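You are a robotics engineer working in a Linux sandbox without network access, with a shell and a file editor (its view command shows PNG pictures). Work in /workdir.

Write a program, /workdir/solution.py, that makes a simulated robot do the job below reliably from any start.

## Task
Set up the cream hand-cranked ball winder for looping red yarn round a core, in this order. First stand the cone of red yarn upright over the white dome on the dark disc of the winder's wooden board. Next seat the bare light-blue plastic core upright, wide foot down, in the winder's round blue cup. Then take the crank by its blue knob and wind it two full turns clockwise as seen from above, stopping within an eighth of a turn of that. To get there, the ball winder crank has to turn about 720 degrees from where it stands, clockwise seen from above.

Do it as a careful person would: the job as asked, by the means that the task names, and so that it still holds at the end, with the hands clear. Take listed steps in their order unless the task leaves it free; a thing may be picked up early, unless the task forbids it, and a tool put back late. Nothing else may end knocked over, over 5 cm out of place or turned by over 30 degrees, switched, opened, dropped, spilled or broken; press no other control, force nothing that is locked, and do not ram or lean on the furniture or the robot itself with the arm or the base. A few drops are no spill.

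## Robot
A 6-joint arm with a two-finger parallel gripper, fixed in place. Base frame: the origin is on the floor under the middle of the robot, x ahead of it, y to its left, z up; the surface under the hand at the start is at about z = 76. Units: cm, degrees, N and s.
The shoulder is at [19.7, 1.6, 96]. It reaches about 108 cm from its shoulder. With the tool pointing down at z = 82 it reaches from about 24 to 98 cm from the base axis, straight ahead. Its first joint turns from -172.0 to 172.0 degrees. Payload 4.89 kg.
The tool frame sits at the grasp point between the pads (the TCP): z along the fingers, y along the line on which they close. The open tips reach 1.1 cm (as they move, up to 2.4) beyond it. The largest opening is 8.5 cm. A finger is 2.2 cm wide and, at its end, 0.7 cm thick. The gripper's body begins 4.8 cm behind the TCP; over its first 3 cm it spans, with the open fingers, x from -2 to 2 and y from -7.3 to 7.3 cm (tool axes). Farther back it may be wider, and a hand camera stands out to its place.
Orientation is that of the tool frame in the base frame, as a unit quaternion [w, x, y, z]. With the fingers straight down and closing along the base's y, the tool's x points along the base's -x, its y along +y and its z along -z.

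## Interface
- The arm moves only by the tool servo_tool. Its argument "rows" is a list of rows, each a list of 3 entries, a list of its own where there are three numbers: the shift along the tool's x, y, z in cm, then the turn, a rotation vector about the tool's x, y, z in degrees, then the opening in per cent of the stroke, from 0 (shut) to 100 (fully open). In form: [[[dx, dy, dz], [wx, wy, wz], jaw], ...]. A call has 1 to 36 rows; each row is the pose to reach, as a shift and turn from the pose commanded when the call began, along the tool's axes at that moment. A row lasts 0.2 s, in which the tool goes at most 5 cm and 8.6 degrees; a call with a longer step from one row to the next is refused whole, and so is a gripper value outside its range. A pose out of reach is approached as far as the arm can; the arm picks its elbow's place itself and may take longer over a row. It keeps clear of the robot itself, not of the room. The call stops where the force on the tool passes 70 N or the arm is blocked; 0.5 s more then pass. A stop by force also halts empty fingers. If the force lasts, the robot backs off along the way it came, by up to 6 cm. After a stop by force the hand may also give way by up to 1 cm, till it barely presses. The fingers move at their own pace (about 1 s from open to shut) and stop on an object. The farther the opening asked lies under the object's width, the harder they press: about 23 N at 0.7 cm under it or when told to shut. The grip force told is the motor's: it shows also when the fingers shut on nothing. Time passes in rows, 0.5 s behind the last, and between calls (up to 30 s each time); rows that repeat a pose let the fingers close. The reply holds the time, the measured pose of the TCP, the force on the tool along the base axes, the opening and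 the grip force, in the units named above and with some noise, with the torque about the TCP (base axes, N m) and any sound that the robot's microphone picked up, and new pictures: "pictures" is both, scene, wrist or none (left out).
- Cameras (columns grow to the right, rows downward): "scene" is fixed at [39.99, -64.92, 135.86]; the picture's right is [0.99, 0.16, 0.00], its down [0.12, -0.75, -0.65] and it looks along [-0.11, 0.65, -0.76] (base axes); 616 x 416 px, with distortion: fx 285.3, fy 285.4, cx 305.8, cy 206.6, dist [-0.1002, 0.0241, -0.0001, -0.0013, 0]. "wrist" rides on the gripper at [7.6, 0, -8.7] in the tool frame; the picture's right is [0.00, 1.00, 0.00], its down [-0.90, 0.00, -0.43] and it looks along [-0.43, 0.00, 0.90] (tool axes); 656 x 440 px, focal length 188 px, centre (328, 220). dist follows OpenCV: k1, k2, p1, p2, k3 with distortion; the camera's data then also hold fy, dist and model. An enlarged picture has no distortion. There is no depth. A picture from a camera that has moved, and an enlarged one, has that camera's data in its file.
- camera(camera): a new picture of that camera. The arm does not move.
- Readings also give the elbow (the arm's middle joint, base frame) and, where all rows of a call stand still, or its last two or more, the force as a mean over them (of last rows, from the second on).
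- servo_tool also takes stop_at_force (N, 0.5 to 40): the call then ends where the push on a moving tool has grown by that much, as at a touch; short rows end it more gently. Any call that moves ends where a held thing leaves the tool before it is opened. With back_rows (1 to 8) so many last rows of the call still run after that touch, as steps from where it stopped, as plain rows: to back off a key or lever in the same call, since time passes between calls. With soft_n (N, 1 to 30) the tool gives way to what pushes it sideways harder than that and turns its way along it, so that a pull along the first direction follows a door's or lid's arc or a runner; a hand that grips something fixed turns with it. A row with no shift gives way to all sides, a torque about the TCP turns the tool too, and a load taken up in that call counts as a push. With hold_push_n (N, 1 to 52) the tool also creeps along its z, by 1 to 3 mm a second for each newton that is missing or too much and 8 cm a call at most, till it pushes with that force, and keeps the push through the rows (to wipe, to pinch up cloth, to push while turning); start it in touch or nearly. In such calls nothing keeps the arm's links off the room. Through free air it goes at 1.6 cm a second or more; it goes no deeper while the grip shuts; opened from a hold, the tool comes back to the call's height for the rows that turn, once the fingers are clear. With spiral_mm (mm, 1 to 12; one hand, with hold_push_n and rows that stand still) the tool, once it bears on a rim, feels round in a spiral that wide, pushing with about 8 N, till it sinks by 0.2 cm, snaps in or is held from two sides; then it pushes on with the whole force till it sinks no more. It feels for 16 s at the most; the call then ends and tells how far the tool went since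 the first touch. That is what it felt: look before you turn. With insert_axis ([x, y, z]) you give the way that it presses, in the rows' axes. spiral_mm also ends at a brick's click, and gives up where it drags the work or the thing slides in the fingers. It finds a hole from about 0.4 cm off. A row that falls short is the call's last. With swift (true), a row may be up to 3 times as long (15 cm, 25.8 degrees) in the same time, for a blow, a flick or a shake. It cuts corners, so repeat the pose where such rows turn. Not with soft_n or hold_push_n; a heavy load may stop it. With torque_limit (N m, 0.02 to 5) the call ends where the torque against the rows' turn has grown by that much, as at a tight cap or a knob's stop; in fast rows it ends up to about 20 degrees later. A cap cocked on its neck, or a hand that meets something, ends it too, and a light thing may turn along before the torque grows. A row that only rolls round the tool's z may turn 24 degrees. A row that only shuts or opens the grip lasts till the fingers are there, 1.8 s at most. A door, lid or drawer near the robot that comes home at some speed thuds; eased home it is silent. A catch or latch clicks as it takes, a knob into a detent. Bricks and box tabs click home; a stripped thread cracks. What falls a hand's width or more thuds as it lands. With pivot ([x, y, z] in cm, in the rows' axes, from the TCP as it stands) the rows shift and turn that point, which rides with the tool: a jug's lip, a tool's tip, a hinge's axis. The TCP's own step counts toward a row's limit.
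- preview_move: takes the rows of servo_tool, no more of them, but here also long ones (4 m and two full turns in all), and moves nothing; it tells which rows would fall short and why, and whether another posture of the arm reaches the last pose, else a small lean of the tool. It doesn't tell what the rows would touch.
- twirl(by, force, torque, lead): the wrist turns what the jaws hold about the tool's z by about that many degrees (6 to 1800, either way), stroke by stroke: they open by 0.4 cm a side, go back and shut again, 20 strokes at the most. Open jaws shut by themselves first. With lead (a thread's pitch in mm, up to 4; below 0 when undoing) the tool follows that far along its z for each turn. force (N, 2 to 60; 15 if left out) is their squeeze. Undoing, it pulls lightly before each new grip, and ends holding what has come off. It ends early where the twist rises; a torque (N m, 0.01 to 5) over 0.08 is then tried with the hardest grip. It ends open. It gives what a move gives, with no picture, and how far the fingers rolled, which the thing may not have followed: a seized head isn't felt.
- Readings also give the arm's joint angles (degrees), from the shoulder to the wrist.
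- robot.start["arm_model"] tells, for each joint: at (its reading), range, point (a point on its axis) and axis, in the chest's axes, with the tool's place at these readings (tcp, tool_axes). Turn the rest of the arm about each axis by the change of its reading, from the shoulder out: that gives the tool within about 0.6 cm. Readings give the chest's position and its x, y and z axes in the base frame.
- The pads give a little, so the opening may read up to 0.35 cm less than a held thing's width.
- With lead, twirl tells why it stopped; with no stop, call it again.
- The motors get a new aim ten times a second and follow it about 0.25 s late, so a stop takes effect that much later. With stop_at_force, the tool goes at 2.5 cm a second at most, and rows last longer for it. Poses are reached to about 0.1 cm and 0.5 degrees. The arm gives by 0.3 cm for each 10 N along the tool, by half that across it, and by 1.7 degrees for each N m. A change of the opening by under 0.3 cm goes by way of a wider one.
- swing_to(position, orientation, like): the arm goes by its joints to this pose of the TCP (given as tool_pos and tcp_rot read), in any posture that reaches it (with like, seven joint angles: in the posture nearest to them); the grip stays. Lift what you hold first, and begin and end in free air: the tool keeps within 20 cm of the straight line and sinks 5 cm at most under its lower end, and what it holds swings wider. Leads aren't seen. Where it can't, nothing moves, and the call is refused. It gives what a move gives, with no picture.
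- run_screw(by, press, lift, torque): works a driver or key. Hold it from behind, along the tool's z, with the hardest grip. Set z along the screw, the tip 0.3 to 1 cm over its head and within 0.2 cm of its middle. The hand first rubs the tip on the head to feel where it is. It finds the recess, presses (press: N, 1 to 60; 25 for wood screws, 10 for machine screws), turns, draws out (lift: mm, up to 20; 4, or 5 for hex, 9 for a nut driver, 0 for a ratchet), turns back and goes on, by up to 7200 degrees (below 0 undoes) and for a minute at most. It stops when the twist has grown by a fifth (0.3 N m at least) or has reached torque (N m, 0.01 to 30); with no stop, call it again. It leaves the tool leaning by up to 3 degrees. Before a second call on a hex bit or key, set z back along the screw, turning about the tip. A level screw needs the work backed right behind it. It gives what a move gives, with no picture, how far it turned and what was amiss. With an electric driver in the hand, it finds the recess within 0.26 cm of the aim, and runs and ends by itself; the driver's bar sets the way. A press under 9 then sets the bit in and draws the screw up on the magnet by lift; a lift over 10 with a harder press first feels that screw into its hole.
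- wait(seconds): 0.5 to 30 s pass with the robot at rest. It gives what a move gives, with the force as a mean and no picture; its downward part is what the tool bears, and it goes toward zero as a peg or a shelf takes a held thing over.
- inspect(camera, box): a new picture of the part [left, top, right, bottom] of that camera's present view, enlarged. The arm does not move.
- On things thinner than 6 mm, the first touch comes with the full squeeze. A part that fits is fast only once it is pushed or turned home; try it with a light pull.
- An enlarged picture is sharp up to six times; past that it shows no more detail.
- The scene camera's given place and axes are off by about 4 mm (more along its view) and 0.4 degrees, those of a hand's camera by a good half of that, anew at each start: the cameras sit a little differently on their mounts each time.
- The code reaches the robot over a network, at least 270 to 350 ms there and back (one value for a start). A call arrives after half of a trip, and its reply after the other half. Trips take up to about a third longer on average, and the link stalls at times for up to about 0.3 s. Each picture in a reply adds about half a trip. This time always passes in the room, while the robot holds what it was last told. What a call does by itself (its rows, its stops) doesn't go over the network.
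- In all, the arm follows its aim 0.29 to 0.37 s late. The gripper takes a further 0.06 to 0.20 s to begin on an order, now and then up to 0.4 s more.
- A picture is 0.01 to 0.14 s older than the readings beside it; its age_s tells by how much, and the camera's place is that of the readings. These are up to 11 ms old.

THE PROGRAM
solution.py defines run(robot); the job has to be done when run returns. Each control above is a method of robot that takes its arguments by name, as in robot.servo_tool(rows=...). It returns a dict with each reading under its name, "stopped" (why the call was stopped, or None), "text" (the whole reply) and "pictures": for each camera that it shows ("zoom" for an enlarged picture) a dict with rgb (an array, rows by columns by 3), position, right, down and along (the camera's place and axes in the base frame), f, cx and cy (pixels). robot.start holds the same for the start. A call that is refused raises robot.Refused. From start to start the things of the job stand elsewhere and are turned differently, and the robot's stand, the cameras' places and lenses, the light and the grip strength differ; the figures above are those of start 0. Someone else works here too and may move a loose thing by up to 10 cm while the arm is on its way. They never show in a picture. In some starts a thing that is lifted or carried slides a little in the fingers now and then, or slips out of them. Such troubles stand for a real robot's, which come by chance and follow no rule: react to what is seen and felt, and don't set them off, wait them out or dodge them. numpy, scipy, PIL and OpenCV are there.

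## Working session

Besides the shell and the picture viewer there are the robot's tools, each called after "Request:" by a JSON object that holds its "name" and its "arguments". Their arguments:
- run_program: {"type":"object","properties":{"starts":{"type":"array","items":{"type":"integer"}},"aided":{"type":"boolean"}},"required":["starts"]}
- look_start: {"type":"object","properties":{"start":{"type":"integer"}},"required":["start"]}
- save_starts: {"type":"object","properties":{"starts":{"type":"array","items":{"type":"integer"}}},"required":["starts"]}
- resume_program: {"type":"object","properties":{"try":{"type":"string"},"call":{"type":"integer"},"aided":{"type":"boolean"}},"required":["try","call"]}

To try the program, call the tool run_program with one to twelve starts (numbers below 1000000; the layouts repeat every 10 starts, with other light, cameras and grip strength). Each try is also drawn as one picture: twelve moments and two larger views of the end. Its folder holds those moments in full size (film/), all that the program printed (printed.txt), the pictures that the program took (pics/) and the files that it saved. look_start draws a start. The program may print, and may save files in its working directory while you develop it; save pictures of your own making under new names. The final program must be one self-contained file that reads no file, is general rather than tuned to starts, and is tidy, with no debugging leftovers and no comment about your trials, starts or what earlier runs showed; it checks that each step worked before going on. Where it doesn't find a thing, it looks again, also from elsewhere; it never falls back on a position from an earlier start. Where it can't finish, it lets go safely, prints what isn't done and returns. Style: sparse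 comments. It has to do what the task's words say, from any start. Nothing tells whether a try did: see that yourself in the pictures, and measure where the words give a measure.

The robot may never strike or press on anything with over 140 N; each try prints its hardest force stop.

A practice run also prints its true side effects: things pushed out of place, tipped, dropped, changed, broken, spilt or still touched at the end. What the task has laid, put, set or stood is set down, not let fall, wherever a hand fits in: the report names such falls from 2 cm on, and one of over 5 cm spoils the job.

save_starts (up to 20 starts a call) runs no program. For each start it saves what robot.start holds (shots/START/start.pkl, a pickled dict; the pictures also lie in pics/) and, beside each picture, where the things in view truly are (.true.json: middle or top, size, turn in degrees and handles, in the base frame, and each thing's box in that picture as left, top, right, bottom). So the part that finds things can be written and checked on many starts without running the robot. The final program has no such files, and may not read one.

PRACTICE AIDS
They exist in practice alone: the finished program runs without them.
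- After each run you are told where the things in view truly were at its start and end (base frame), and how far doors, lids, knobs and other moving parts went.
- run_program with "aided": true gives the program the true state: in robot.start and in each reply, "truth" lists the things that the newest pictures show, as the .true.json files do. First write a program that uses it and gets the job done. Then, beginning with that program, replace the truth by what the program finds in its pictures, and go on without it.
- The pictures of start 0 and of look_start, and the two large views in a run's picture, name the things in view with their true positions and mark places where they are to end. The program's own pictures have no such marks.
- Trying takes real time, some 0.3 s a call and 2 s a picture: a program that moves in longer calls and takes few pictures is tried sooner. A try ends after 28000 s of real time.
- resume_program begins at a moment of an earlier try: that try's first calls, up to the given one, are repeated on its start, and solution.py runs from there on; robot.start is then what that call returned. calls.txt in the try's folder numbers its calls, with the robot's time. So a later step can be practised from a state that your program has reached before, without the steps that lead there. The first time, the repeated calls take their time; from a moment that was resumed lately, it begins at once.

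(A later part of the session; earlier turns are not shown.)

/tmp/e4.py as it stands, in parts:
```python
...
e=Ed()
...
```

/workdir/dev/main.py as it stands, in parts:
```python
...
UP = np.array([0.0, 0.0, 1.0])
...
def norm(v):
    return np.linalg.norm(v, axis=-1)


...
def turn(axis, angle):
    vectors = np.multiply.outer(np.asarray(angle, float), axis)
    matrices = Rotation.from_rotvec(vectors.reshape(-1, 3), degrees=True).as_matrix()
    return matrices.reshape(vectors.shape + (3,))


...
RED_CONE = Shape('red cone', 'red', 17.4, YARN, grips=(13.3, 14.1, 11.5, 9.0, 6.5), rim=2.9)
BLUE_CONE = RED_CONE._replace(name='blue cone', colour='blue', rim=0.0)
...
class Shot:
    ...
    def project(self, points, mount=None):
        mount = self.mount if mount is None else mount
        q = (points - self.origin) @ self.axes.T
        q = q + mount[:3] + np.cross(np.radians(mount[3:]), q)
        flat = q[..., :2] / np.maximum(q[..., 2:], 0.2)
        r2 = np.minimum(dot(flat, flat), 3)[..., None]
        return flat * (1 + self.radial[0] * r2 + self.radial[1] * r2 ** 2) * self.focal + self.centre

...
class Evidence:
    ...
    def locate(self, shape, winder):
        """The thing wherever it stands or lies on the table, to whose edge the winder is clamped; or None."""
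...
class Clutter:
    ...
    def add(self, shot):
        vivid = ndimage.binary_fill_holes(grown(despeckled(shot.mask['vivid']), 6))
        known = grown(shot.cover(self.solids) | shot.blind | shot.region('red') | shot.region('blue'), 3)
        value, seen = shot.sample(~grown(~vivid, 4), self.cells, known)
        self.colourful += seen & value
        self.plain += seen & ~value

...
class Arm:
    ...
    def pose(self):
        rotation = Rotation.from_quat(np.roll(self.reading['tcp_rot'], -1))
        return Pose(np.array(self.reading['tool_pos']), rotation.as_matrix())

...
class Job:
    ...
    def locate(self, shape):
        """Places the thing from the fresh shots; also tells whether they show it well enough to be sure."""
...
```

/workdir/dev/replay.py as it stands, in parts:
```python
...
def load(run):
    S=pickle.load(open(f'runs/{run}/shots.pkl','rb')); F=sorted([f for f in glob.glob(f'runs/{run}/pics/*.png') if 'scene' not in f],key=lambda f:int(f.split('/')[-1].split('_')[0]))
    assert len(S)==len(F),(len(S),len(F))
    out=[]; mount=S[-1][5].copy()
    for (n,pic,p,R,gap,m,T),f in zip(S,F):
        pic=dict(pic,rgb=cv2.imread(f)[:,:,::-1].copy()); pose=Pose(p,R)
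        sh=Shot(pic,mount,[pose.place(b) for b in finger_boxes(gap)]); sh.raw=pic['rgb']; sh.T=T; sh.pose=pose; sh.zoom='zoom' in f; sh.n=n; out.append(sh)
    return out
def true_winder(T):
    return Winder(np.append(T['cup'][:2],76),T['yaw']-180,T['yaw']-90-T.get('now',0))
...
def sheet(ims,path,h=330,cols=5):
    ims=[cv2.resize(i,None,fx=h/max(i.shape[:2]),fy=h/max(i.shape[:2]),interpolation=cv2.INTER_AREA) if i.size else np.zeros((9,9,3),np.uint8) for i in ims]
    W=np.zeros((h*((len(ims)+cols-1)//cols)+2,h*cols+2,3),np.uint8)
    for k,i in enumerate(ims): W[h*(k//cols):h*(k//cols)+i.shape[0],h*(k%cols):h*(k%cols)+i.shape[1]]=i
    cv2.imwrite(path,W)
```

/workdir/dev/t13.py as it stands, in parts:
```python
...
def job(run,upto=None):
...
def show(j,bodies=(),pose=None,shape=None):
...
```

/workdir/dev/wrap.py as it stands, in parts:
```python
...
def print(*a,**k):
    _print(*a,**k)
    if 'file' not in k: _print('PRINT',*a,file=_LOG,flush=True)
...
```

```bash
cd /workdir; head -150 runs/015_start17/log.txt | cut -c1-220
```

```text
  route [54.0, 18.0, 108.0] [[54.0, 18.0, 108.0], [55.0, 9.0, 106.0], [57.0, -10.0, 102.0], [57.0, -10.0, 102.0]] cpu 0.1
look_at [63.0, -16.0, 81.0] from [57.0, -10.0, 102.0] az=140 lean=30 shot 1 call 2 cpu 0.3
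  route [57.0, -10.0, 102.0] [[57.0, -10.0, 102.0], [62.0, -17.0, 102.0], [68.0, -24.0, 102.0], [68.0, -24.0, 102.0]] cpu 0.1
look_at [63.0, -16.0, 81.0] from [68.0, -24.0, 102.0] az=-60 lean=30 shot 3 call 5 cpu 0.3
  route [68.0, -24.0, 102.0] [[68.0, -24.0, 102.0], [69.0, -20.0, 102.0], [70.0, -10.0, 102.0], [70.0, -10.0, 102.0]] cpu 0.1
look_at [63.0, -16.0, 81.0] from [70.0, -10.0, 102.0] az=40 lean=30 shot 5 call 9 cpu 0.3
locate blue cone [1, 3, 5] blue cone c=[59.1, -40.4, 84.7] tilt=0.0 ERR=[0.42, -0.1, 0.0] truetilt=0 True [0.9] [0.89, 0.88, 0.77, 0.74] cpu 1.1
locate red cone [1, 3, 5] red cone c=[39.5, -33.4, 84.7] tilt=0.0 ERR=[0.3, -0.4, -0.0] truetilt=0 True [0.93] [0.93, 0.78, 0.73, 0.63] cpu 1.1
  route [70.0, -10.0, 102.0] [[70.0, -10.0, 102.0], [70.0, -12.0, 102.0], [61.0, -22.0, 98.0], [62.0, -21.0, 94.0]] cpu 0.2
look_at [63.0, -20.0, 82.0] from [62.0, -21.0, 94.0] az=-140 lean=30 shot 7 call 12 cpu 0.4
  route [62.0, -21.0, 94.0] [[61.0, -22.0, 98.0], [61.0, -22.0, 98.0], [62.0, -27.0, 98.0], [62.0, -26.0, 92.0]] cpu 0.1
look_at [63.0, -20.0, 82.0] from [62.0, -26.0, 92.0] az=80 lean=10 shot 9 call 15 cpu 0.3
winder True cup [0.08, -0.23, 0.03] seat [0.04, -0.16, 0.03] knob [0.0, -0.11, -0.07] mount [0.16, -0.17, 0.2, 0.11, 0.26, 0.17] scores [0.96, 0.94] cpu 5.5
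locate blue cone [1, 3, 5, 7, 9] blue cone c=[58.8, -40.5, 84.7] tilt=0.0 ERR=[0.08, -0.16, 0.03] truetilt=0 True [0.92] [0.92, 0.92, 0.8, 0.8] cpu 1.4
locate red cone [1, 3, 5, 7, 9] red cone c=[39.4, -33.2, 84.7] tilt=0.0 ERR=[0.16, -0.21, 0.03] truetilt=0 True [0.94] [0.94, 0.92, 0.67, 0.66] cpu 1.3
locate core [1, 3, 5, 7, 9] core c=[93.4, -30.7, 80.8] tilt=0.0 ERR=[0.1, -0.2, 0.08] truetilt=0 True [0.96] [0.95, 0.95, 0.95, 0.79] cpu 1.7
locate red cone [1, 3, 5, 7, 9] red cone c=[39.4, -33.2, 84.7] tilt=0.0 ERR=[0.16, -0.21, 0.03] truetilt=0 True [0.94] [0.94, 0.92, 0.67, 0.66] cpu 1.2
hold [39.4, -33.2, 89.3] az=60 lean=0 cpu 0.1
  route [62.0, -26.0, 92.0] [[62.0, -27.0, 98.0], [51.0, -30.0, 98.0], [39.0, -33.0, 98.0], [39.0, -33.0, 98.0]] cpu 0.1
recheck call 18 red cone c=[39.2, -33.3, 84.7] tilt=0.0 ERR=[-0.02, -0.25, 0.03] truetilt=0 [0.98, 0.98, 0.97] cpu 0.3
recheck call 23 red cone c=[39.2, -33.2, 84.7] tilt=0.0 ERR=[0.03, -0.16, 0.03] truetilt=0 [0.92, 0.92, 0.73, 0.68] cpu 0.3
picked call 24 gap 6.9 31.0 held [0.02, 0.0, 13.41] [0.001, -0.0, -1.0]
load call 27 [-0.09, 0.0, 13.67] [0.03, -0.0, -1.0] red cone c=[39.2, -33.1, 86.9] tilt=1.7 ERR=[0.02, -0.0, -0.23] truetilt=0 [0.92, 0.92, 0.73, 0.68] gap 6.9
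setting [69.6, -26.3, 91.5] az=90 lean=2
  route [39.0, -33.0, 92.0] [[39.0, -33.0, 92.0], [41.0, -33.0, 92.0], [61.0, -29.0, 96.0], [61.0, -29.0, 96.0]] cpu 0.2
load call 30 [-6.9, -0.0, 16.93] [0.349, 0.0, -0.937] red cone c=[61.2, -33.0, 87.4] tilt=18.7 ERR=[1.49, -2.38, -0.04] truetilt=12 [0.92, 0.92, 0.73, 0.68] gap 6.23
setting [69.6, -25.4, 96.1] az=90 lean=20
  route [61.0, -29.0, 96.0] [[61.0, -29.0, 96.0], [61.0, -29.0, 100.0], [61.0, -28.0, 101.0], [61.0, -28.0, 101.0]] cpu 0.3
INJECT red cone carry 2 row 3 of 6 foot [61.2, -31.8, 81.0]
PRINT Trying again: the red cone slipped out.
  route [61.0, -29.0, 102.0] [[61.0, -29.0, 102.0], [61.0, -28.0, 102.0], [60.0, -20.0, 101.0], [60.0, -20.0, 101.0]] cpu 0.2
look_at [61.0, -29.0, 80.0] from [60.0, -20.0, 101.0] az=100 lean=30 shot 17 call 38 cpu 0.4
locate red cone [17] None False [0.55, 0.55, 0.49, 0.47] [0.92, 0.92, 0.73, 0.68] cpu 0.5
  route [60.0, -20.0, 101.0] [[60.0, -20.0, 101.0], [61.0, -24.0, 102.0], [63.0, -32.0, 103.0], [63.0, -32.0, 103.0]] cpu 0.1
look_at [61.0, -29.0, 80.0] from [63.0, -32.0, 103.0] az=-60 lean=15 shot 18 call 40 cpu 0.3
locate red cone [17, 18] red cone c=[60.5, -38.7, 79.9] tilt=93.6 ERR=[33.19, 7.44, 0.35] truetilt=94 False [0.78] [0.78, 0.68] cpu 0.5
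  route [63.0, -32.0, 103.0] [[63.0, -32.0, 103.0], [62.0, -33.0, 103.0], [51.0, -39.0, 101.0], [51.0, -39.0, 101.0]] cpu 0.1
look_at [60.0, -39.0, 80.0] from [51.0, -39.0, 101.0] az=180 lean=30 shot 19 call 42 cpu 0.3
locate red cone [17, 18, 19] red cone c=[60.4, -38.8, 79.6] tilt=93.1 ERR=[33.15, 7.28, 0.05] truetilt=94 True [0.83] [0.83, 0.83, 0.83, 0.49] cpu 0.8
hold [61.0, -44.2, 79.3] az=115 lean=47 cpu 0.1
  route [51.0, -39.0, 101.0] [[51.0, -39.0, 101.0], [52.0, -40.0, 101.0], [57.0, -51.0, 98.0], [59.0, -48.0, 88.0]] cpu 0.1
recheck call 45 red cone c=[60.4, -38.8, 79.6] tilt=93.1 ERR=[33.15, 7.28, 0.05] truetilt=94 [0.97, 0.97, 0.96, 0.91] cpu 0.3
   call 49 t 140.6 stopped in row 3: the force on the tool changed by as much as was asked; the commanded pose now lies on the row's line, as far along as the tool got [] [59.96, -47.34, 88.25] [3.8, 2.0, 5.5] gap 8.54
hold [61.0, -44.2, 79.3] az=103 lean=47 cpu 0.1
  route [59.0, -48.0, 88.0] [[59.0, -48.0, 88.0], [58.0, -47.0, 88.0], [57.0, -46.0, 88.0], [57.0, -46.0, 88.0]] cpu 0.1
recheck call 52 red cone c=[51.8, -38.4, 79.6] tilt=92.0 ERR=[24.52, 7.73, 0.07] truetilt=94 [0.99, 0.99, 0.97, 0.01] cpu 0.4
hold [51.4, -36.2, 79.6] az=99 lean=15 cpu 0.1
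  route [57.0, -46.0, 88.0] [[53.0, -47.0, 98.0], [53.0, -46.0, 98.0], [49.0, -37.0, 98.0], [50.0, -36.0, 89.0]] cpu 0.2
recheck call 54 red cone c=[51.8, -38.4, 79.6] tilt=92.0 ERR=[24.52, 7.73, 0.07] truetilt=94 [0.93, 0.93, 0.9, 0.77] cpu 0.3
picked call 59 gap 7.44 32.2 held [6.42, 0.0, -0.12] [-1.0, -0.0, 0.03]
load call 62 [6.42, 0.0, -0.12] [-1.0, 0.0, 0.03] red cone c=[51.5, -38.4, 82.0] tilt=92.0 ERR=[24.21, 7.66, 2.5] truetilt=94 [0.93, 0.93, 0.9, 0.77] gap 7.44
PRINT Trying again: the red cone needs another grip.
  route [51.0, -36.0, 82.0] [[51.0, -36.0, 82.0], [43.0, -34.0, 82.0], [43.0, -33.0, 82.0], [43.0, -33.0, 82.0]] cpu 0.3
   call 64 t 174.5 stopped in row 12: the force on the tool changed by as much as was asked; the commanded pose now lies on the row's line, as far along as the tool got [] [42.69, -33.29, 79.66] [0.2, 0.0, 0.1] gap 7.44
release call 64 foot [42.71, -26.88, 80.05] F [0.2, 0.0, 0.1] t 174.5
parked red cone c=[42.7, -35.6, 79.4] tilt=94.1 ERR=[15.38, 10.54, -0.08] truetilt=94 cpu 0.7
  route [43.0, -34.0, 100.0] [[43.0, -34.0, 100.0], [43.0, -33.0, 100.0], [41.0, -27.0, 101.0], [41.0, -27.0, 101.0]] cpu 0.2
look_at [43.0, -36.0, 79.0] from [41.0, -27.0, 101.0] az=100 lean=29 shot 25 call 70 cpu 0.4
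locate red cone [25] None False [0.71, 0.62, 0.55, 0.39] [0.93, 0.93, 0.9, 0.77] cpu 0.4
  route [41.0, -27.0, 101.0] [[41.0, -27.0, 101.0], [42.0, -28.0, 101.0], [45.0, -38.0, 102.0], [45.0, -38.0, 102.0]] cpu 0.1
look_at [43.0, -36.0, 79.0] from [45.0, -38.0, 102.0] az=-40 lean=15 shot 26 call 72 cpu 0.3
locate red cone [25, 26] red cone c=[42.7, -35.8, 79.6] tilt=93.5 ERR=[15.36, 10.28, 0.11] truetilt=94 True [0.85] [0.85, 0.84, 0.54, 0.42] cpu 0.5
  route [45.0, -38.0, 102.0] [[45.0, -38.0, 102.0], [43.0, -37.0, 102.0], [40.0, -37.0, 102.0], [40.0, -37.0, 102.0]] cpu 0.1
look_at [43.0, -36.0, 80.0] from [40.0, -37.0, 102.0] az=-160 lean=15 shot 27 call 75 cpu 0.3
locate red cone [25, 26, 27] red cone c=[42.6, -35.7, 79.6] tilt=93.5 ERR=[15.34, 10.35, 0.12] truetilt=94 True [0.89] [0.89, 0.77, 0.43] cpu 0.8
hold [42.6, -41.1, 79.3] az=90 lean=49 cpu 0.1
  route [40.0, -37.0, 102.0] [[40.0, -37.0, 102.0], [40.0, -41.0, 101.0], [43.0, -50.0, 98.0], [43.0, -45.0, 88.0]] cpu 0.2
recheck call 77 red cone c=[42.6, -35.7, 79.6] tilt=93.5 ERR=[15.34, 10.35, 0.12] truetilt=94 [0.97, 0.97, 0.97, 0.97] cpu 0.3
picked call 81 gap 6.44 32.2 held [9.74, 0.0, 9.99] [-0.703, -0.0, -0.711]
load call 84 [9.82, 0.0, 10.56] [-0.676, -0.0, -0.737] red cone c=[42.6, -36.5, 82.1] tilt=91.7 ERR=[15.34, 9.55, 2.64] truetilt=94 [0.97, 0.97, 0.97, 0.97] gap 6.44
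setting [69.7, -26.0, 92.2] az=135 lean=43
  route [43.0, -42.0, 82.0] [[43.0, -49.0, 98.0], [50.0, -36.0, 98.0], [61.0, -29.0, 98.0], [61.0, -29.0, 97.0]] cpu 0.2
load call 87 [8.73, -0.0, 11.67] [-0.6, -0.0, -0.8] red cone c=[61.6, -29.6, 91.2] tilt=5.2 ERR=[34.28, 16.54, 11.69] truetilt=94 [0.97, 0.97, 0.97, 0.97] gap 6.44
setting [69.6, -25.9, 92.4] az=135 lean=37
  route [61.0, -29.0, 97.0] [[61.0, -29.0, 97.0], [61.0, -29.0, 97.0], [61.0, -29.0, 97.0], [61.0, -29.0, 97.0]] cpu 0.3
load call 90 [8.71, -0.0, 11.85] [-0.587, -0.0, -0.81] red cone c=[61.1, -29.0, 91.2] tilt=0.4 ERR=[33.82, 17.11, 11.73] truetilt=94 [0.97, 0.97, 0.97, 0.97] gap 6.44
setting [69.7, -26.0, 92.5] az=135 lean=36
  route [61.0, -29.0, 97.0] [[61.0, -29.0, 97.0], [62.0, -29.0, 97.0], [70.0, -26.0, 97.0], [70.0, -26.0, 97.0]] cpu 0.3
   call 96 t 259.9 stopped in row 15: the force on the tool changed by as much as was asked; the commanded pose now lies on the row's line, as far along as the tool got [] [69.7, -26.04, 92.37] [0.0, -0.4, 0.0] gap 6.44
release call 96 foot [69.64, -25.92, 77.66] F [0.0, -0.4, 0.0] t 259.9
  route [68.0, -24.0, 101.0] [[68.0, -24.0, 101.0], [66.0, -23.0, 103.0], [63.0, -20.0, 108.0], [63.0, -20.0, 108.0]] cpu 0.1
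look_at [70.0, -26.0, 87.0] from [63.0, -20.0, 108.0] az=140 lean=30 shot 35 call 100 cpu 0.3
  route [63.0, -20.0, 108.0] [[63.0, -20.0, 108.0], [70.0, -28.0, 109.0], [71.0, -29.0, 109.0], [71.0, -29.0, 109.0]] cpu 0.1
look_at [70.0, -26.0, 87.0] from [71.0, -29.0, 109.0] az=-60 lean=16 shot 36 call 102 cpu 0.3
is_seated True [0.97] red cone c=[69.4, -25.8, 86.6] tilt=0.6 ERR=[0.03, -0.21, 0.13] truetilt=0
locate core [35, 36] core c=[93.4, -30.7, 80.8] tilt=0.0 ERR=[0.12, -0.16, 0.08] truetilt=0 True [0.93] [0.94, 0.72, 0.71, 0.71] cpu 0.8
hold [93.4, -30.7, 82.4] az=-180 lean=16 cpu 0.1
  route [71.0, -29.0, 109.0] [[71.0, -29.0, 109.0], [89.0, -30.0, 99.0], [91.0, -31.0, 97.0], [92.0, -31.0, 91.0]] cpu 0.1
recheck call 105 core c=[93.5, -30.7, 80.8] tilt=0.0 ERR=[0.16, -0.2, 0.08] truetilt=0 [0.97, 0.97, 0.41] cpu 0.4
recheck call 110 core c=[93.4, -30.7, 80.8] tilt=0.0 ERR=[0.12, -0.19, 0.08] truetilt=0 [0.98, 0.98, 0.98, 0.96] cpu 0.3
picked call 111 gap 3.58 32.3 held [1.8, 0.0, 6.2] [-0.273, 0.0, -0.962]
load call 114 [1.85, -0.0, 6.12] [-0.238, 0.0, -0.971] core c=[92.8, -30.7, 83.2] tilt=2.1 ERR=[-0.21, -0.04, 0.11] truetilt=0 [0.98, 0.98, 0.98, 0.96] gap 3.58
setting [59.9, -18.6, 87.8] az=-165 lean=14
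  route [93.0, -31.0, 85.0] [[93.0, -31.0, 85.0], [84.0, -15.0, 88.0], [67.0, -13.0, 91.0], [67.0, -13.0, 91.0]] cpu 0.2
   call 115 t 308.8 stopped in row 20: the held thing left the tool; the commanded pose is now the measured one [] [78.72, -14.49, 89.25] [0.1, -0.2, 1.3] gap 0.0
PRINT Trying again: the core slipped out.
  route [77.0, -15.0, 100.0] [[77.0, -15.0, 100.0], [77.0, -15.0, 100.0], [69.0, -14.0, 101.0], [69.0, -14.0, 101.0]] cpu 0.1
look_at [78.0, -15.0, 80.0] from [69.0, -14.0, 101.0] az=180 lean=30 shot 41 call 120 cpu 0.4
locate core [41] core c=[84.4, -15.6, 80.8] tilt=0.0 ERR=[0.37, -0.16, 0.08] truetilt=0 False [0.62] [0.97, 0.97, 0.96, 0.96] cpu 0.6
  route [69.0, -14.0, 101.0] [[69.0, -14.0, 101.0], [70.0, -15.0, 101.0], [78.0, -16.0, 103.0], [78.0, -16.0, 103.0]] cpu 0.1
look_at [84.0, -16.0, 81.0] from [78.0, -16.0, 103.0] az=0 lean=10 shot 42 call 122 cpu 0.3
locate core [41, 42] core c=[84.0, -15.6, 80.8] tilt=0.0 ERR=[0.03, -0.17, 0.08] truetilt=0 True [0.97] [0.96, 0.96, 0.96, 0.96] cpu 0.9
hold [84.0, -15.6, 82.4] az=0 lean=0 cpu 0.1
  route [78.0, -16.0, 103.0] [[78.0, -16.0, 103.0], [78.0, -16.0, 102.0], [84.0, -16.0, 97.0], [84.0, -16.0, 91.0]] cpu 0.1
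recheck call 124 core c=[89.0, -18.1, 80.8] tilt=0.0 ERR=[0.03, -0.13, 0.08] truetilt=0 [0.97, 0.03] cpu 0.3
hold [89.0, -18.1, 82.4] az=0 lean=0 cpu 0.1
  route [84.0, -16.0, 91.0] [[84.0, -16.0, 93.0], [88.0, -17.0, 93.0], [89.0, -18.0, 93.0], [89.0, -18.0, 91.0]] cpu 0.1
recheck call 126 core c=[89.0, -18.1, 80.8] tilt=0.0 ERR=[-0.03, -0.12, 0.08] truetilt=0 [0.97, 0.97, 0.97] cpu 0.3
recheck call 130 core c=[89.0, -18.1, 80.8] tilt=0.0 ERR=[-0.04, -0.08, 0.08] truetilt=0 [0.97, 0.97, 0.73, 0.48] cpu 0.3
picked call 131 gap 3.56 32.9 held [0.03, -0.0, 6.43] [0.002, 0.0, -1.0]
load call 134 [0.16, 0.0, 6.54] [0.013, -0.0, -1.0] core c=[89.1, -18.1, 83.1] tilt=0.7 ERR=[0.13, 0.04, 0.14] truetilt=1 [0.97, 0.97, 0.73, 0.48] gap 3.52
setting [59.3, -18.8, 88.0] az=15 lean=1
  route [89.0, -18.0, 85.0] [[89.0, -18.0, 85.0], [87.0, -18.0, 86.0], [66.0, -13.0, 91.0], [66.0, -13.0, 91.0]] cpu 0.2
load call 137 [-0.01, 0.0, 6.6] [0.012, -0.0, -1.0] core c=[66.5, -12.9, 89.3] tilt=0.1 ERR=[0.0, 0.03, 0.1] truetilt=1 [0.97, 0.97, 0.73, 0.48] gap 3.52
setting [59.5, -18.7, 88.0] az=15 lean=1
  route [66.0, -13.0, 91.0] [[66.0, -13.0, 93.0], [66.0, -14.0, 93.0], [59.0, -19.0, 93.0], [60.0, -19.0, 91.0]] cpu 0.3
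   call 142 t 372.3 stopped in row 5: the force on the tool changed by as much as was asked; the commanded pose now lies on the row's line, as far along as the tool got [] [59.5, -18.75, 89.45] [0.1, -0.2, 0.8] gap 3.52
setting [59.5, -18.7, 88.0] az=15 lean=1
  route [60.0, -19.0, 91.0] [[59.0, -19.0, 93.0], [59.0, -20.0, 93.0], [55.0, -27.0, 93.0], [55.0, -27.0, 91.0]] cpu 0.4
load call 146 [-0.02, 0.0, 6.29] [0.064, -0.0, -0.998] core c=[55.3, -26.5, 89.7] tilt=2.9 ERR=[0.2, 0.08, 0.44] truetilt=1 [0.97, 0.97, 0.73, 0.48] gap 3.52
setting [59.2, -18.8, 87.7] az=15 lean=4
  route [55.0, -27.0, 91.0] [[55.0, -27.0, 93.0], [57.0, -23.0, 93.0], [59.0, -19.0, 93.0], [59.0, -19.0, 91.0]] cpu 0.2
   call 150 t 387.8 stopped in row 4: the force on the tool changed by as much as was asked; the commanded pose now lies on the row's line, as far along as the tool got [] [59.18, -18.78, 89.32] [-0.8, 1.6, -0.6] gap 3.5
   call 155 t 394.8 stopped in row 4: the force on the tool changed by as much as was asked; the commanded pose now lies on the row's line, as far along as the tool got [] [59.61, -18.79, 89.47] [-0.2, 0.6, 0.7] gap 3.52
   call 158 t 399.0 stopped in row 4: the force on the tool changed by as much as was asked; the commanded pose now lies on the row's line, as far along as the tool got [] [59.42, -18.54, 89.35] [-1.4, -0.2, 0.8] gap 3.5
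   call 163 t 406.2 stopped in row 5: the force on the tool changed by as much as was asked; the commanded pose now lies on the row's line, as far along as the tool got [] [59.28, -18.37, 89.39] [-0.8, 0.3, -1.0] gap 3.5
   call 167 t 412.6 stopped in row 8: the force on the tool changed by as much as was asked; the commanded pose now lies on the row's line, as far along as the tool got [] [58.96, -18.57, 88.32] [0.7, 0.7, -0.9] gap 3.52
release call 167 foot [59.36, -18.49, 82.04] F [0.7, 0.7, -0.9] t 412.6
  route [59.0, -19.0, 97.0] [[59.0, -19.0, 97.0], [59.0, -18.0, 98.0], [67.0, -13.0, 107.0], [67.0, -13.0, 107.0]] cpu 0.1
look_at [60.0, -19.0, 86.0] from [66.0, -13.0, 107.0] az=40 lean=30 shot 52 call 171 cpu 0.3
  route [67.0, -13.0, 107.0] [[67.0, -13.0, 107.0], [65.0, -14.0, 107.0], [53.0, -24.0, 107.0], [53.0, -24.0, 107.0]] cpu 0.1
look_at [60.0, -19.0, 86.0] from [53.0, -24.0, 107.0] az=-140 lean=30 shot 53 call 173 cpu 0.3
is_seated True [0.93] core c=[59.5, -18.7, 86.5] tilt=1.7 ERR=[0.09, -0.24, 0.36] truetilt=0
  route [53.0, -24.0, 107.0] [[53.0, -24.0, 107.0], [69.0, -28.0, 109.0], [71.0, -29.0, 109.0], [71.0, -29.0, 109.0]] cpu 0.1
look_at [70.0, -26.0, 87.0] from [71.0, -29.0, 109.0] az=-60 lean=15 shot 54 call 175 cpu 0.3
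is_seated True [0.93] red cone c=[69.4, -25.8, 86.4] tilt=0.2 ERR=[0.01, -0.18, -0.08] truetilt=0
locate blue cone [52, 53, 54] blue cone c=[27.9, -46.4, 80.0] tilt=95.7 ERR=[-30.82, -6.08, -4.67] truetilt=0 True [0.84] [0.84, 0.41, 0.32] cpu 0.6
  route [71.0, -29.0, 109.0] [[71.0, -29.0, 109.0], [67.0, -30.0, 109.0], [27.0, -43.0, 103.0], [27.0, -43.0, 103.0]] cpu 0.1
look_at [28.0, -46.0, 80.0] from [27.0, -43.0, 103.0] az=100 lean=15 shot 55 call 177 cpu 0.3
locate blue cone [52, 53, 54, 55] blue cone c=[27.4, -46.5, 79.7] tilt=94.4 ERR=[-31.34, -6.17, -5.04] truetilt=0 True [0.84] [0.84, 0.5, 0.48, 0.37] cpu 0.9
locate blue cone [52, 53, 54, 55] blue cone c=[27.4, -46.5, 79.7] tilt=94.4 ERR=[-31.34, -6.17, -5.04] truetilt=0 True [0.84] [0.84, 0.5, 0.48, 0.37] cpu 0.6
  route [27.0, -43.0, 103.0] [[27.0, -43.0, 103.0], [28.0, -44.0, 103.0], [31.0, -47.0, 103.0], [31.0, -47.0, 103.0]] cpu 0.1
look_at [27.0, -46.0, 80.0] from [31.0, -46.0, 102.0] az=0 lean=15 shot 56 call 179 cpu 0.3
locate blue cone [52, 53, 54, 55, 56] blue cone c=[27.3, -46.5, 79.7] tilt=94.9 ERR=[-31.37, -6.21, -5.04] truetilt=0 True [0.86] [0.86, 0.86, 0.86, 0.5] cpu 1.0
hold [27.6, -51.9, 79.2] az=93 lean=50 cpu 0.1
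  route [31.0, -47.0, 103.0] [[31.0, -47.0, 103.0], [28.0, -58.0, 97.0], [28.0, -60.0, 96.0], [28.0, -56.0, 88.0]] cpu 0.1
recheck call 182 blue cone c=[27.3, -46.5, 79.7] tilt=94.9 ERR=[-31.37, -6.21, -5.04] truetilt=0 [0.97, 0.97, 0.97, 0.97] cpu 0.4
picked call 186 gap 6.4 32.9 held [10.0, 0.0, 10.01] [-0.703, 0.0, -0.711]
load call 189 [8.04, -0.0, 12.42] [-0.644, 0.0, -0.765] blue cone c=[27.2, -47.0, 79.7] tilt=90.4 ERR=[-31.49, -6.7, -5.0] truetilt=0 [0.97, 0.97, 0.97, 0.97] gap 6.2
setting [57.5, -39.1, 90.7] az=135 lean=40
```

```bash
cd /workdir; cat dev/replay.py; ls runs/015_start17/pics | head -60; python - <<'E'
import sys; sys.path.insert(0,'dev')
from replay import *
S=load('015_start17')
ims=[s.raw for s in S if s.n in (38,40,42,45,52,54,70,72,75) and not s.zoom]
sheet(ims,'/tmp/a.png',h=440,cols=3)
E
```

```text
import sys,pickle,glob; sys.path.insert(0,'dev')
from main import *
def load(run):
    S=pickle.load(open(f'runs/{run}/shots.pkl','rb')); F=sorted([f for f in glob.glob(f'runs/{run}/pics/*.png') if 'scene' not in f],key=lambda f:int(f.split('/')[-1].split('_')[0]))
    assert len(S)==len(F),(len(S),len(F))
    out=[]; mount=S[-1][5].copy()
    for (n,pic,p,R,gap,m,T),f in zip(S,F):
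        pic=dict(pic,rgb=cv2.imread(f)[:,:,::-1].copy()); pose=Pose(p,R)
        sh=Shot(pic,mount,[pose.place(b) for b in finger_boxes(gap)]); sh.raw=pic['rgb']; sh.T=T; sh.pose=pose; sh.zoom='zoom' in f; sh.n=n; out.append(sh)
    return out
def true_winder(T):
    return Winder(np.append(T['cup'][:2],76),T['yaw']-180,T['yaw']-90-T.get('now',0))
def true_body(T,shape):
    return Body(shape,T[shape.name][0]-UP*shape.length/2)
def draw(sh,bodies,colour=None,k=3,pad=25):
    im=sh.raw[:,:,::-1].copy(); im=cv2.resize(im,None,fx=k,fy=k,interpolation=cv2.INTER_CUBIC)
    if colour:
        for q in sh.border(colour)[0]: cv2.circle(im,tuple(np.round((q+.5)*k-.5).astype(int).tolist()),1,(255,0,255),-1)
    pts=[]
    for b in bodies:
        for part in b.outline():
            uv=(sh.project(part)+.5)*k-.5; pts.append(uv)
            cv2.polylines(im,[cv2.convexHull(np.round(uv*8).astype(np.int32))],True,(0,255,0),1,cv2.LINE_AA,3)
    pts=np.vstack(pts); lo=np.maximum(pts.min(0)-pad,0).astype(int); hi=(pts.max(0)+pad).astype(int)
    return im[lo[1]:hi[1],lo[0]:hi[0]]
def sheet(ims,path,h=330,cols=5):
    ims=[cv2.resize(i,None,fx=h/max(i.shape[:2]),fy=h/max(i.shape[:2]),interpolation=cv2.INTER_AREA) if i.size else np.zeros((9,9,3),np.uint8) for i in ims]
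    W=np.zeros((h*((len(ims)+cols-1)//cols)+2,h*cols+2,3),np.uint8)
    for k,i in enumerate(ims): W[h*(k//cols):h*(k//cols)+i.shape[0],h*(k%cols):h*(k%cols)+i.shape[1]]=i
    cv2.imwrite(path,W)
000_scene.json
000_scene.png
000_wrist.json
000_wrist.png
002_wrist.json
002_wrist.png
004_zoom.json
004_zoom.png
007_wrist.json
007_wrist.png
008_zoom.json
008_zoom.png
012_wrist.json
012_wrist.png
013_zoom.json
013_zoom.png
016_wrist.json
016_wrist.png
017_zoom.json
017_zoom.png
020_wrist.json
020_wrist.png
021_zoom.json
021_zoom.png
024_wrist.json
024_wrist.png
030_wrist.json
030_wrist.png
034_wrist.json
034_wrist.png
036_zoom.json
036_zoom.png
039_wrist.json
039_wrist.png
040_zoom.json
040_zoom.png
051_wrist.json
051_wrist.png
054_wrist.json
054_wrist.png
057_wrist.json
057_wrist.png
061_wrist.json
061_wrist.png
069_wrist.json
069_wrist.png
072_wrist.json
072_wrist.png
080_wrist.json
080_wrist.png
081_zoom.json
081_zoom.png
091_wrist.json
091_wrist.png
094_wrist.json
094_wrist.png
098_wrist.json
098_wrist.png
100_wrist.json
100_wrist.png
```

View /tmp/a.png

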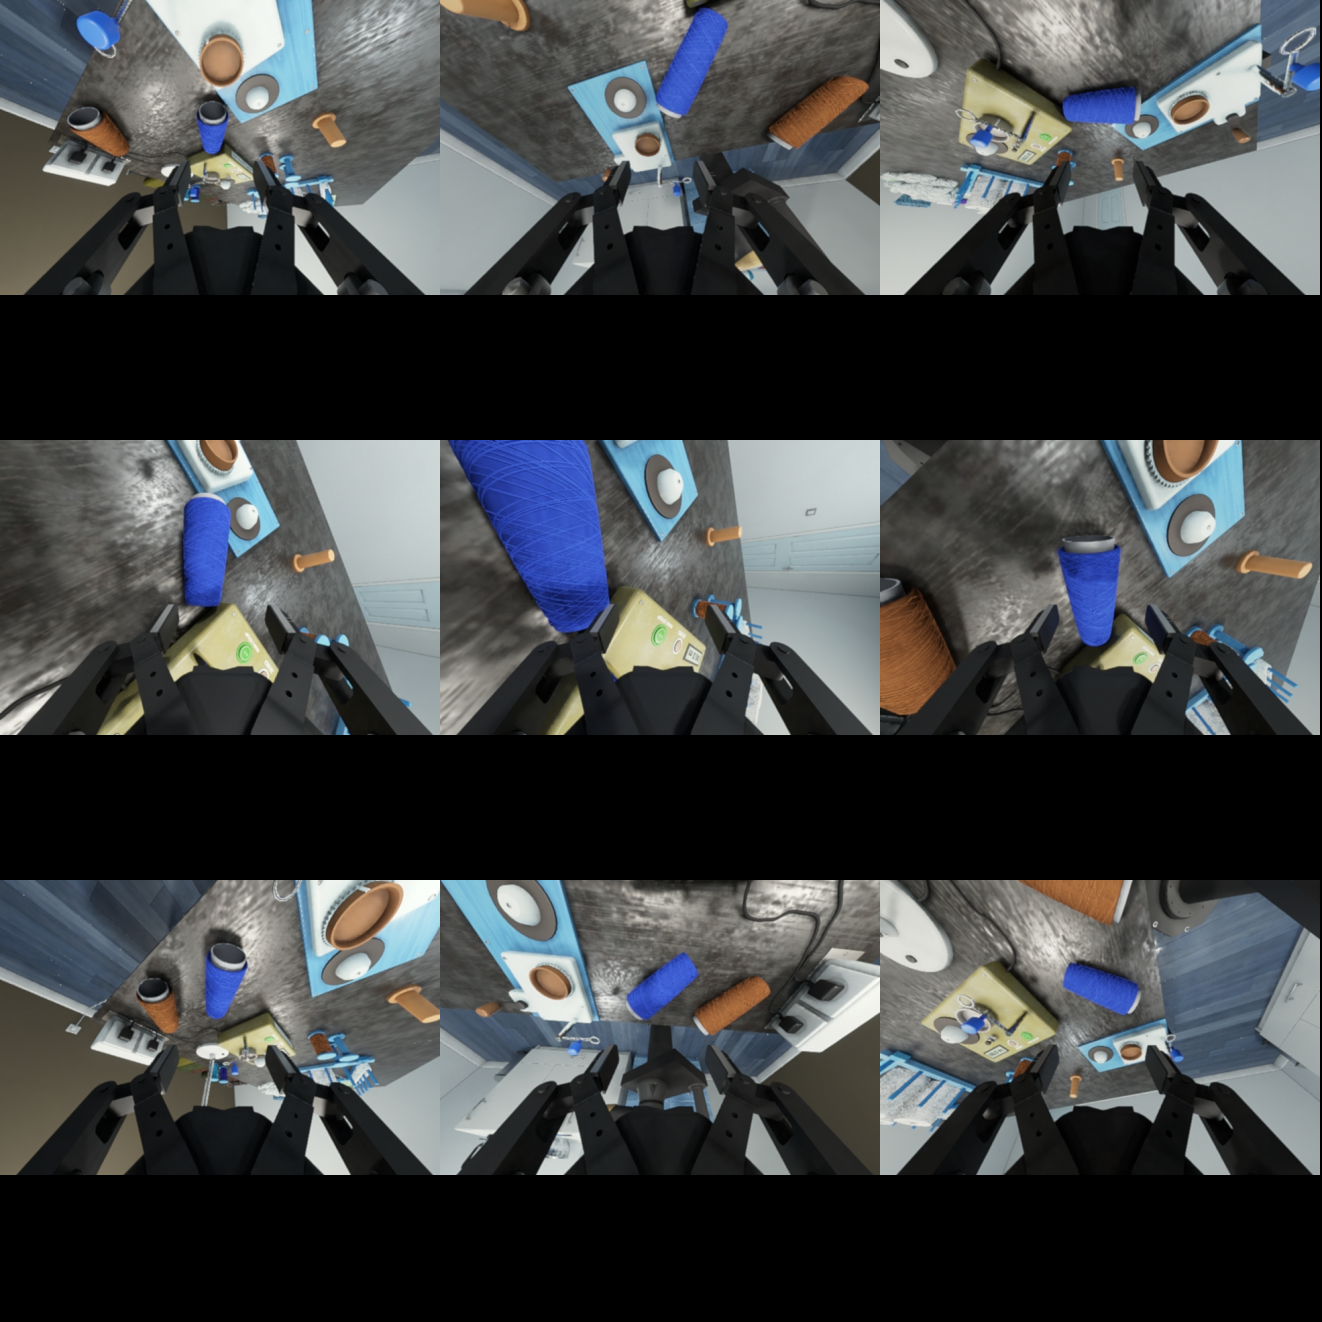

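```bash
cd /workdir; python - <<'E'
import sys; sys.path.insert(0,'dev')
from replay import *
S=load('015_start17')
for s in S:
    if 38<=s.n<=62 and not s.zoom: print(s.n,s.pose.p.round(1),s.pose.z.round(2),s.pose.R[:,0].round(2),s.pose.R[:,1].round(2),s.origin.round(1),{k:(np.round(v[0],1),v[1]) for k,v in s.T.items() if 'cone' in k})
E
sed -n 38,62p runs/015_start17/calls.txt | cut -c1-200; cat runs/015_start17/pics/069_wrist.json | head -30; ls runs/015_start17/pics | grep true | head -3
```

```text
38 [ 59.8 -20.1 101.3] [ 0.09 -0.49 -0.87] [-0.15  0.85 -0.5 ] [0.98 0.18 0.  ] [ 57.9  -9.5 105.1] {'red cone': (array([ 60.4, -38.4,  79.5]), 94), 'blue cone': (array([ 58.7, -40.3,  84.7]), 0)}
40 [ 62.8 -31.9 102.9] [-0.13  0.22 -0.97] [ 0.48 -0.84 -0.25] [-0.87 -0.5   0.  ] [ 67.6 -40.3 109.4] {'red cone': (array([ 27.3, -46.1,  79.5]), 94), 'blue cone': (array([ 58.7, -40.3,  84.7]), 0)}
42 [ 51.4 -38.5 101.2] [ 0.5   0.   -0.87] [-0.87  0.   -0.5 ] [0. 1. 0.] [ 40.5 -38.6 105. ] {'red cone': (array([ 27.3, -46.1,  79.5]), 94), 'blue cone': (array([ 58.7, -40.3,  84.7]), 0)}
45 [ 59.1 -48.3  89.9] [ 0.35  0.56 -0.75] [-0.35  0.82  0.45] [0.87 0.1  0.48] [ 53.4 -47.1  99.9] {'red cone': (array([ 27.3, -46.1,  79.5]), 94), 'blue cone': (array([ 58.7, -40.3,  84.7]), 0)}
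52 [ 57.2 -45.7  88.1] [ 0.69  0.3  -0.66] [-0.21  0.96  0.21] [ 0.69 -0.    0.72] [ 49.7 -41.2  95.5] {'red cone': (array([ 27.3, -46.1,  79.5]), 94), 'blue cone': (array([ 58.7, -40.3,  84.7]), 0)}
54 [ 50.3 -36.4  88.6] [ 0.28  0.07 -0.96] [-0.14  0.99  0.04] [0.95 0.13 0.28] [ 46.9 -29.6  97.2] {'red cone': (array([ 27.3, -46.1,  79.5]), 94), 'blue cone': (array([ 58.7, -40.3,  84.7]), 0)}
61 [ 51.1 -36.2  82.2] [ 0.25  0.05 -0.97] [-0.17  0.99  0.01] [0.95 0.16 0.26] [ 47.7 -29.3  90.7] {'red cone': (array([ 27.3, -46.1,  79.5]), 94), 'blue cone': (array([ 58.7, -40.3,  84.7]), 0)}
38 108.4 s servo_tool
39 116.8 s servo_tool
40 118.0 s servo_tool
41 124.0 s servo_tool
42 125.2 s servo_tool
43 128.0 s servo_tool
44 133.5 s servo_tool
45 134.7 s servo_tool
46 136.3 s servo_tool
47 137.7 s servo_tool
48 139.1 s servo_tool
49 140.6 s servo_tool
50 141.9 s servo_tool
51 144.6 s servo_tool
52 145.7 s servo_tool
53 150.6 s servo_tool
54 151.8 s servo_tool
55 153.4 s servo_tool
56 154.8 s servo_tool
57 156.2 s servo_tool
58 161.0 s servo_tool
59 163.0 s servo_tool
60 164.8 s servo_tool
61 166.0 s servo_tool
62 166.9 s inspect
{"position": [49.66, -41.17, 95.49], "right": [0.6926, -0.0023, 0.7213], "down": [-0.1057, -0.9896, 0.0983], "along": [0.7135, -0.1444, -0.6856], "f": 188.3, "cx": 328.0, "cy": 220.0, "age_s": 0.046}
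```

```bash
cd /workdir; python - <<'E'
import sys; sys.path.insert(0,'dev')
from t13 import *
j=job('015_start17',45)
S=load('015_start17'); s=[s for s in S if s.n==45][0]
j.bodies.pop(BLUE_CONE)
b=j.locate(RED_CONE)[0] if False else None
j.fresh=[x for x in j.views if x.n in (38,40,42)]; b=j.locate(RED_CONE)[0]
a=show(j,[b],s.pose,RED_CONE)
s42=[s for s in S if s.n==42][0]; s75=[s for s in S if s.n==75][0]
c1=cv2.resize(s42.raw[60:270,90:330,::-1],None,fx=3,fy=3,interpolation=cv2.INTER_CUBIC)
c2=cv2.resize(s75.raw[100:310,90:330,::-1],None,fx=3,fy=3,interpolation=cv2.INTER_CUBIC)
sheet([a,c1,c2],'/tmp/a.png',h=600,cols=3)
E
python - <<'E'
import json
T=json.load(open('/workdir/shots/17/pics/000_scene.true.json')) if False else None
import glob
f=glob.glob('/workdir/shots/17/**/*scene*.true.json',recursive=True)[0]
for t in json.load(open(f)) if isinstance(json.load(open(f)),list) else json.load(open(f))['things']: print({k:v for k,v in t.items() if k!='box'})
E
```

```text
{'name': 'small yarn cone', 'centre': [39.2, -33.0, 84.7], 'size': [8.2, 8.2, 17.4], 'yaw': -58.0, 'tilt': 0, 'foot_top_z': [76.0, 93.4]}
{'name': 'ball winder cone seat', 'top': [69.6, -25.8, 77.8], 'size': [8.0, 8.0], 'yaw': 135.0}
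{'name': 'ball winder core', 'centre': [93.3, -30.5, 80.7], 'size': [5.8, 5.8, 9.5], 'yaw': 93.0, 'tilt': 0, 'foot_top_z': [76.0, 85.5]}
{'name': 'ball winder chuck', 'top': [59.5, -18.5, 81.4], 'size': [6.2, 6.2], 'yaw': 135.0}
{'name': 'ball winder crank', 'centre': [65.1, -2.8, 82.3], 'handles': [[66.1, -1.8, 83.8]], 'moves': 'turns', 'axis': [0.0, 0.0, -1.0], 'pivot': [62.6, -5.3, 80.2], 'now': 0.0, 'shut_open': [0.0, 360.0]}
{'name': 'ball winder guide arm', 'centre': [49.5, -12.7, 86.8], 'handles': [[47.7, -14.5, 90.5]], 'moves': 'turns', 'axis': [0.0, 0.0, 1.0], 'pivot': [51.3, -11.0, 80.0], 'now': 0.0, 'shut_open': [0.0, 75.0]}
```

View /tmp/a.png

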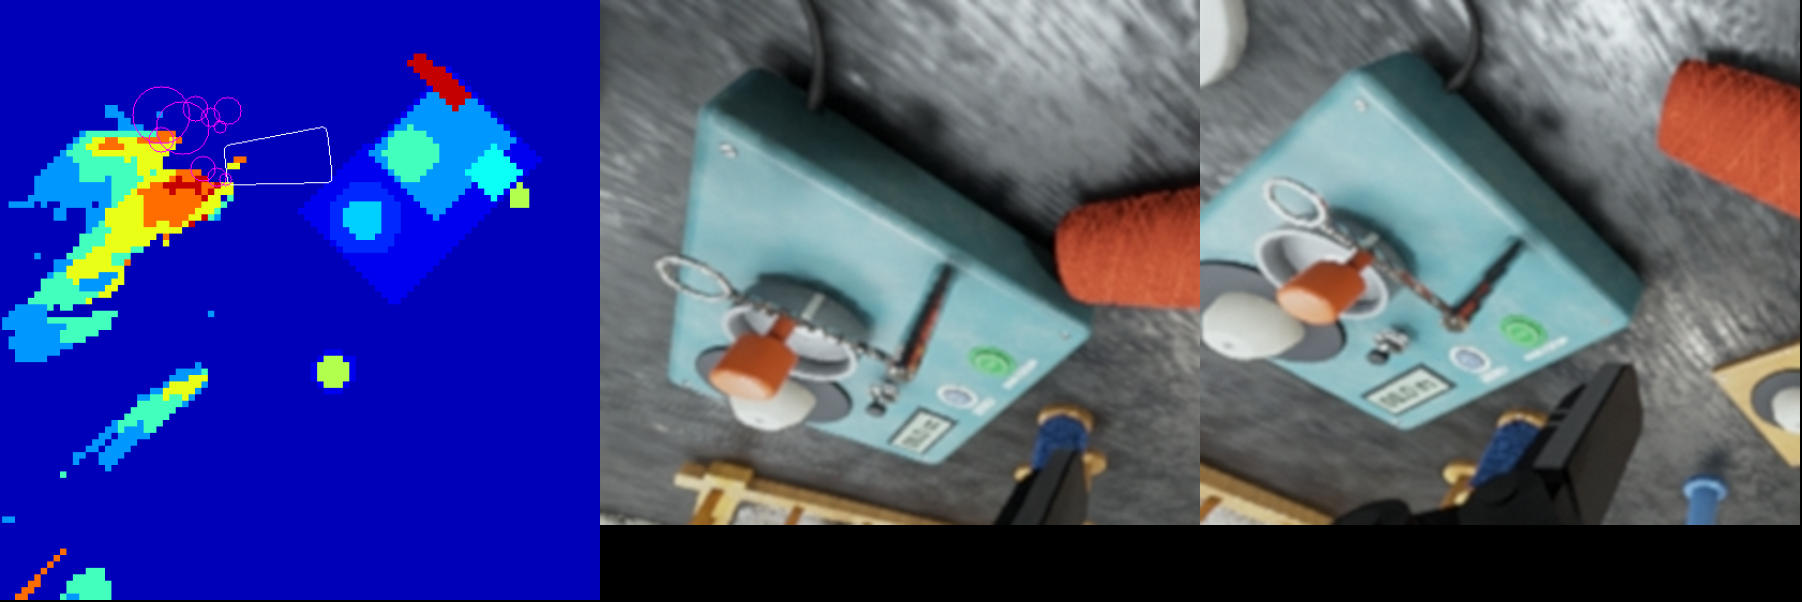

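```bash
cd /workdir; python - <<'E'
import sys; sys.path.insert(0,'dev')
from t13 import *
S=load('015_start17'); s=[s for s in S if s.n==42][0]; W=true_winder(s.T)
def ray(px): 
    d=np.append((np.array(px)-s.centre)/s.focal,1)@s.axes; return d
def at(px,z): d=ray(px); return s.origin+d*(z-s.origin[2])/d[2]
def loc(p): return ((p-W.origin)@turn(UP,W.yaw)).round(1)
base=at((230,166),82.4); print('base',loc(base))
hs=np.arange(82,110,.2); P=np.c_[np.tile(base[:2],(len(hs),1)),hs]; e=norm(s.project(P)-(212,206)); print('top',hs[e.argmin()]-76,e.min())
z=hs[e.argmin()]
print('eye',loc(at((127,172),z)),'knob',loc(at((150,208),z)))
for px in ((135,100),(283,197),(263,243),(117,212)): print(loc(at(px,82.4)))
E
grep -l "spool" shots/*/pics/*.true.json | head -3; python - <<'E'
import json,glob
seen=set()
for f in glob.glob('/workdir/shots/*/pics/*.true.json'):
    T=json.load(open(f)); T=T if isinstance(T,list) else T['things']
    for t in T:
        if t['name'] not in seen: seen.add(t['name']); print(f,{k:v for k,v in t.items() if k!='box'})
E
```

```text
base [ 24.3 -24.8   6.4]
top 14.600000000000122 2.60910930401271
eye [ 23.7 -32.7  14.6] knob [ 29.2 -30.2  14.6]
[ 22.6 -35.8   6.4]
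[ 24.5 -15.2   6.4]
[43.2 -8.8  6.4]
[ 51.7 -36.1   6.4]
shots/0/pics/000_scene.true.json
shots/0/pics/000_wrist.true.json
shots/10/pics/000_scene.true.json
/workdir/shots/3/pics/000_wrist.true.json {'name': 'small yarn cone', 'centre': [38.5, -32.2, 84.7], 'size': [8.2, 8.2, 17.4], 'yaw': -35.0, 'tilt': 0, 'foot_top_z': [76.0, 93.4]}
/workdir/shots/3/pics/000_wrist.true.json {'name': 'ball winder cone seat', 'top': [66.1, -29.3, 77.8], 'size': [8.0, 8.0], 'yaw': 135.0}
/workdir/shots/3/pics/000_wrist.true.json {'name': 'ball winder core', 'centre': [82.2, -28.4, 80.7], 'size': [5.8, 5.8, 9.5], 'yaw': -149.0, 'tilt': 0, 'foot_top_z': [76.0, 85.5]}
/workdir/shots/3/pics/000_wrist.true.json {'name': 'ball winder chuck', 'top': [56.0, -22.1, 81.4], 'size': [6.2, 6.2], 'yaw': 135.0}
/workdir/shots/3/pics/000_wrist.true.json {'name': 'ball winder crank', 'centre': [61.5, -6.4, 82.3], 'handles': [[62.6, -5.3, 83.8]], 'moves': 'turns', 'axis': [0.0, 0.0, -1.0], 'pivot': [59.0, -8.8, 80.2], 'now': 0.0, 'shut_open': [0.0, 360.0]}
/workdir/shots/3/pics/000_wrist.true.json {'name': 'ball winder guide arm', 'centre': [45.9, -16.3, 86.8], 'handles': [[44.2, -18.0, 90.5]], 'moves': 'turns', 'axis': [0.0, 0.0, 1.0], 'pivot': [47.7, -14.5, 80.0], 'now': 0.0, 'shut_open': [0.0, 75.0]}
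/workdir/shots/3/pics/000_wrist.true.json {'name': 'spool winder guide arm', 'centre': [54.4, -59.4, 89.0], 'handles': [[52.7, -61.2, 92.7]], 'moves': 'turns', 'axis': [0.0, 0.0, 1.0], 'pivot': [56.2, -57.6, 82.2], 'now': 0.0, 'shut_open': [0.0, 75.0]}
/workdir/shots/8/pics/000_wrist.true.json {'name': 'desk lamp plug', 'centre': [20.5, -64.1, 82.8], 'size': [3.6, 4.0, 4.3], 'yaw': 135.0, 'tilt': 90, 'foot_top_z': [80.8, 84.8]}
/workdir/shots/8/pics/000_wrist.true.json {'name': 'spool winder plug', 'centre': [13.7, -57.3, 82.8], 'size': [3.6, 4.0, 4.3], 'yaw': 135.0, 'tilt': 90, 'foot_top_z': [80.8, 84.8]}
/workdir/shots/8/pics/000_wrist.true.json {'name': 'spool winder cord', 'centre': [32.1, -59.7, 76.6], 'corners': [[14.5, -57.0, 78.5], [52.3, -59.3, 78.0], [52.3, -59.3, 78.0], [14.8, -56.0, 76.7]], 'top_z': 79.8}
/workdir/shots/8/pics/000_wrist.true.json {'name': 'desk lamp cord', 'centre': [29.0, -67.2, 76.7], 'corners': [[21.2, -63.9, 78.5], [39.6, -72.1, 76.8], [39.6, -72.1, 76.8], [22.0, -62.5, 76.4]], 'top_z': 79.8}
/workdir/shots/8/pics/000_wrist.true.json {'name': 'spool winder chuck', 'centre': [63.6, -65.1, 83.5], 'moves': 'turns', 'axis': [0.0, 0.0, 1.0], 'pivot': [63.6, -65.1, 83.6], 'now': -0.0, 'shut_open': [0.0, 360.0]}
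/workdir/shots/27/pics/000_wrist.true.json {'name': 'spool winder run key', 'centre': [68.6, -54.4, 82.4], 'handles': [[68.6, -54.4, 82.5]], 'moves': 'slides', 'axis': [0.0, 0.0, -1.0], 'now': -0.0, 'shut_open': [0.0, 0.2]}
/workdir/shots/27/pics/000_wrist.true.json {'name': 'desk lamp', 'centre': [53.0, -85.5, 98.8], 'size': [17.0, 37.4, 45.6], 'yaw': 45.0, 'tilt': 0, 'foot_top_z': [76.0, 121.6]}
/workdir/shots/27/pics/000_wrist.true.json {'name': 'desk lamp switch', 'centre': [51.2, -77.1, 78.2], 'handles': [[51.2, -77.1, 78.5]], 'moves': 'slides', 'axis': [0.0, 0.0, -1.0], 'now': -0.0, 'shut_open': [0.0, 0.2]}
/workdir/shots/6/pics/000_wrist.true.json {'name': 'counter zero key', 'centre': [73.2, -59.0, 82.4], 'handles': [[73.2, -59.0, 82.5]], 'moves': 'slides', 'axis': [0.0, 0.0, -1.0], 'now': -0.0, 'shut_open': [0.0, 0.2]}
/workdir/shots/12/pics/000_wrist.true.json {'name': 'spool winder', 'centre': [65.1, -60.8, 80.8], 'size': [30.0, 22.0, 9.6], 'yaw': 135.0, 'tilt': 0, 'foot_top_z': [76.0, 85.6]}
```

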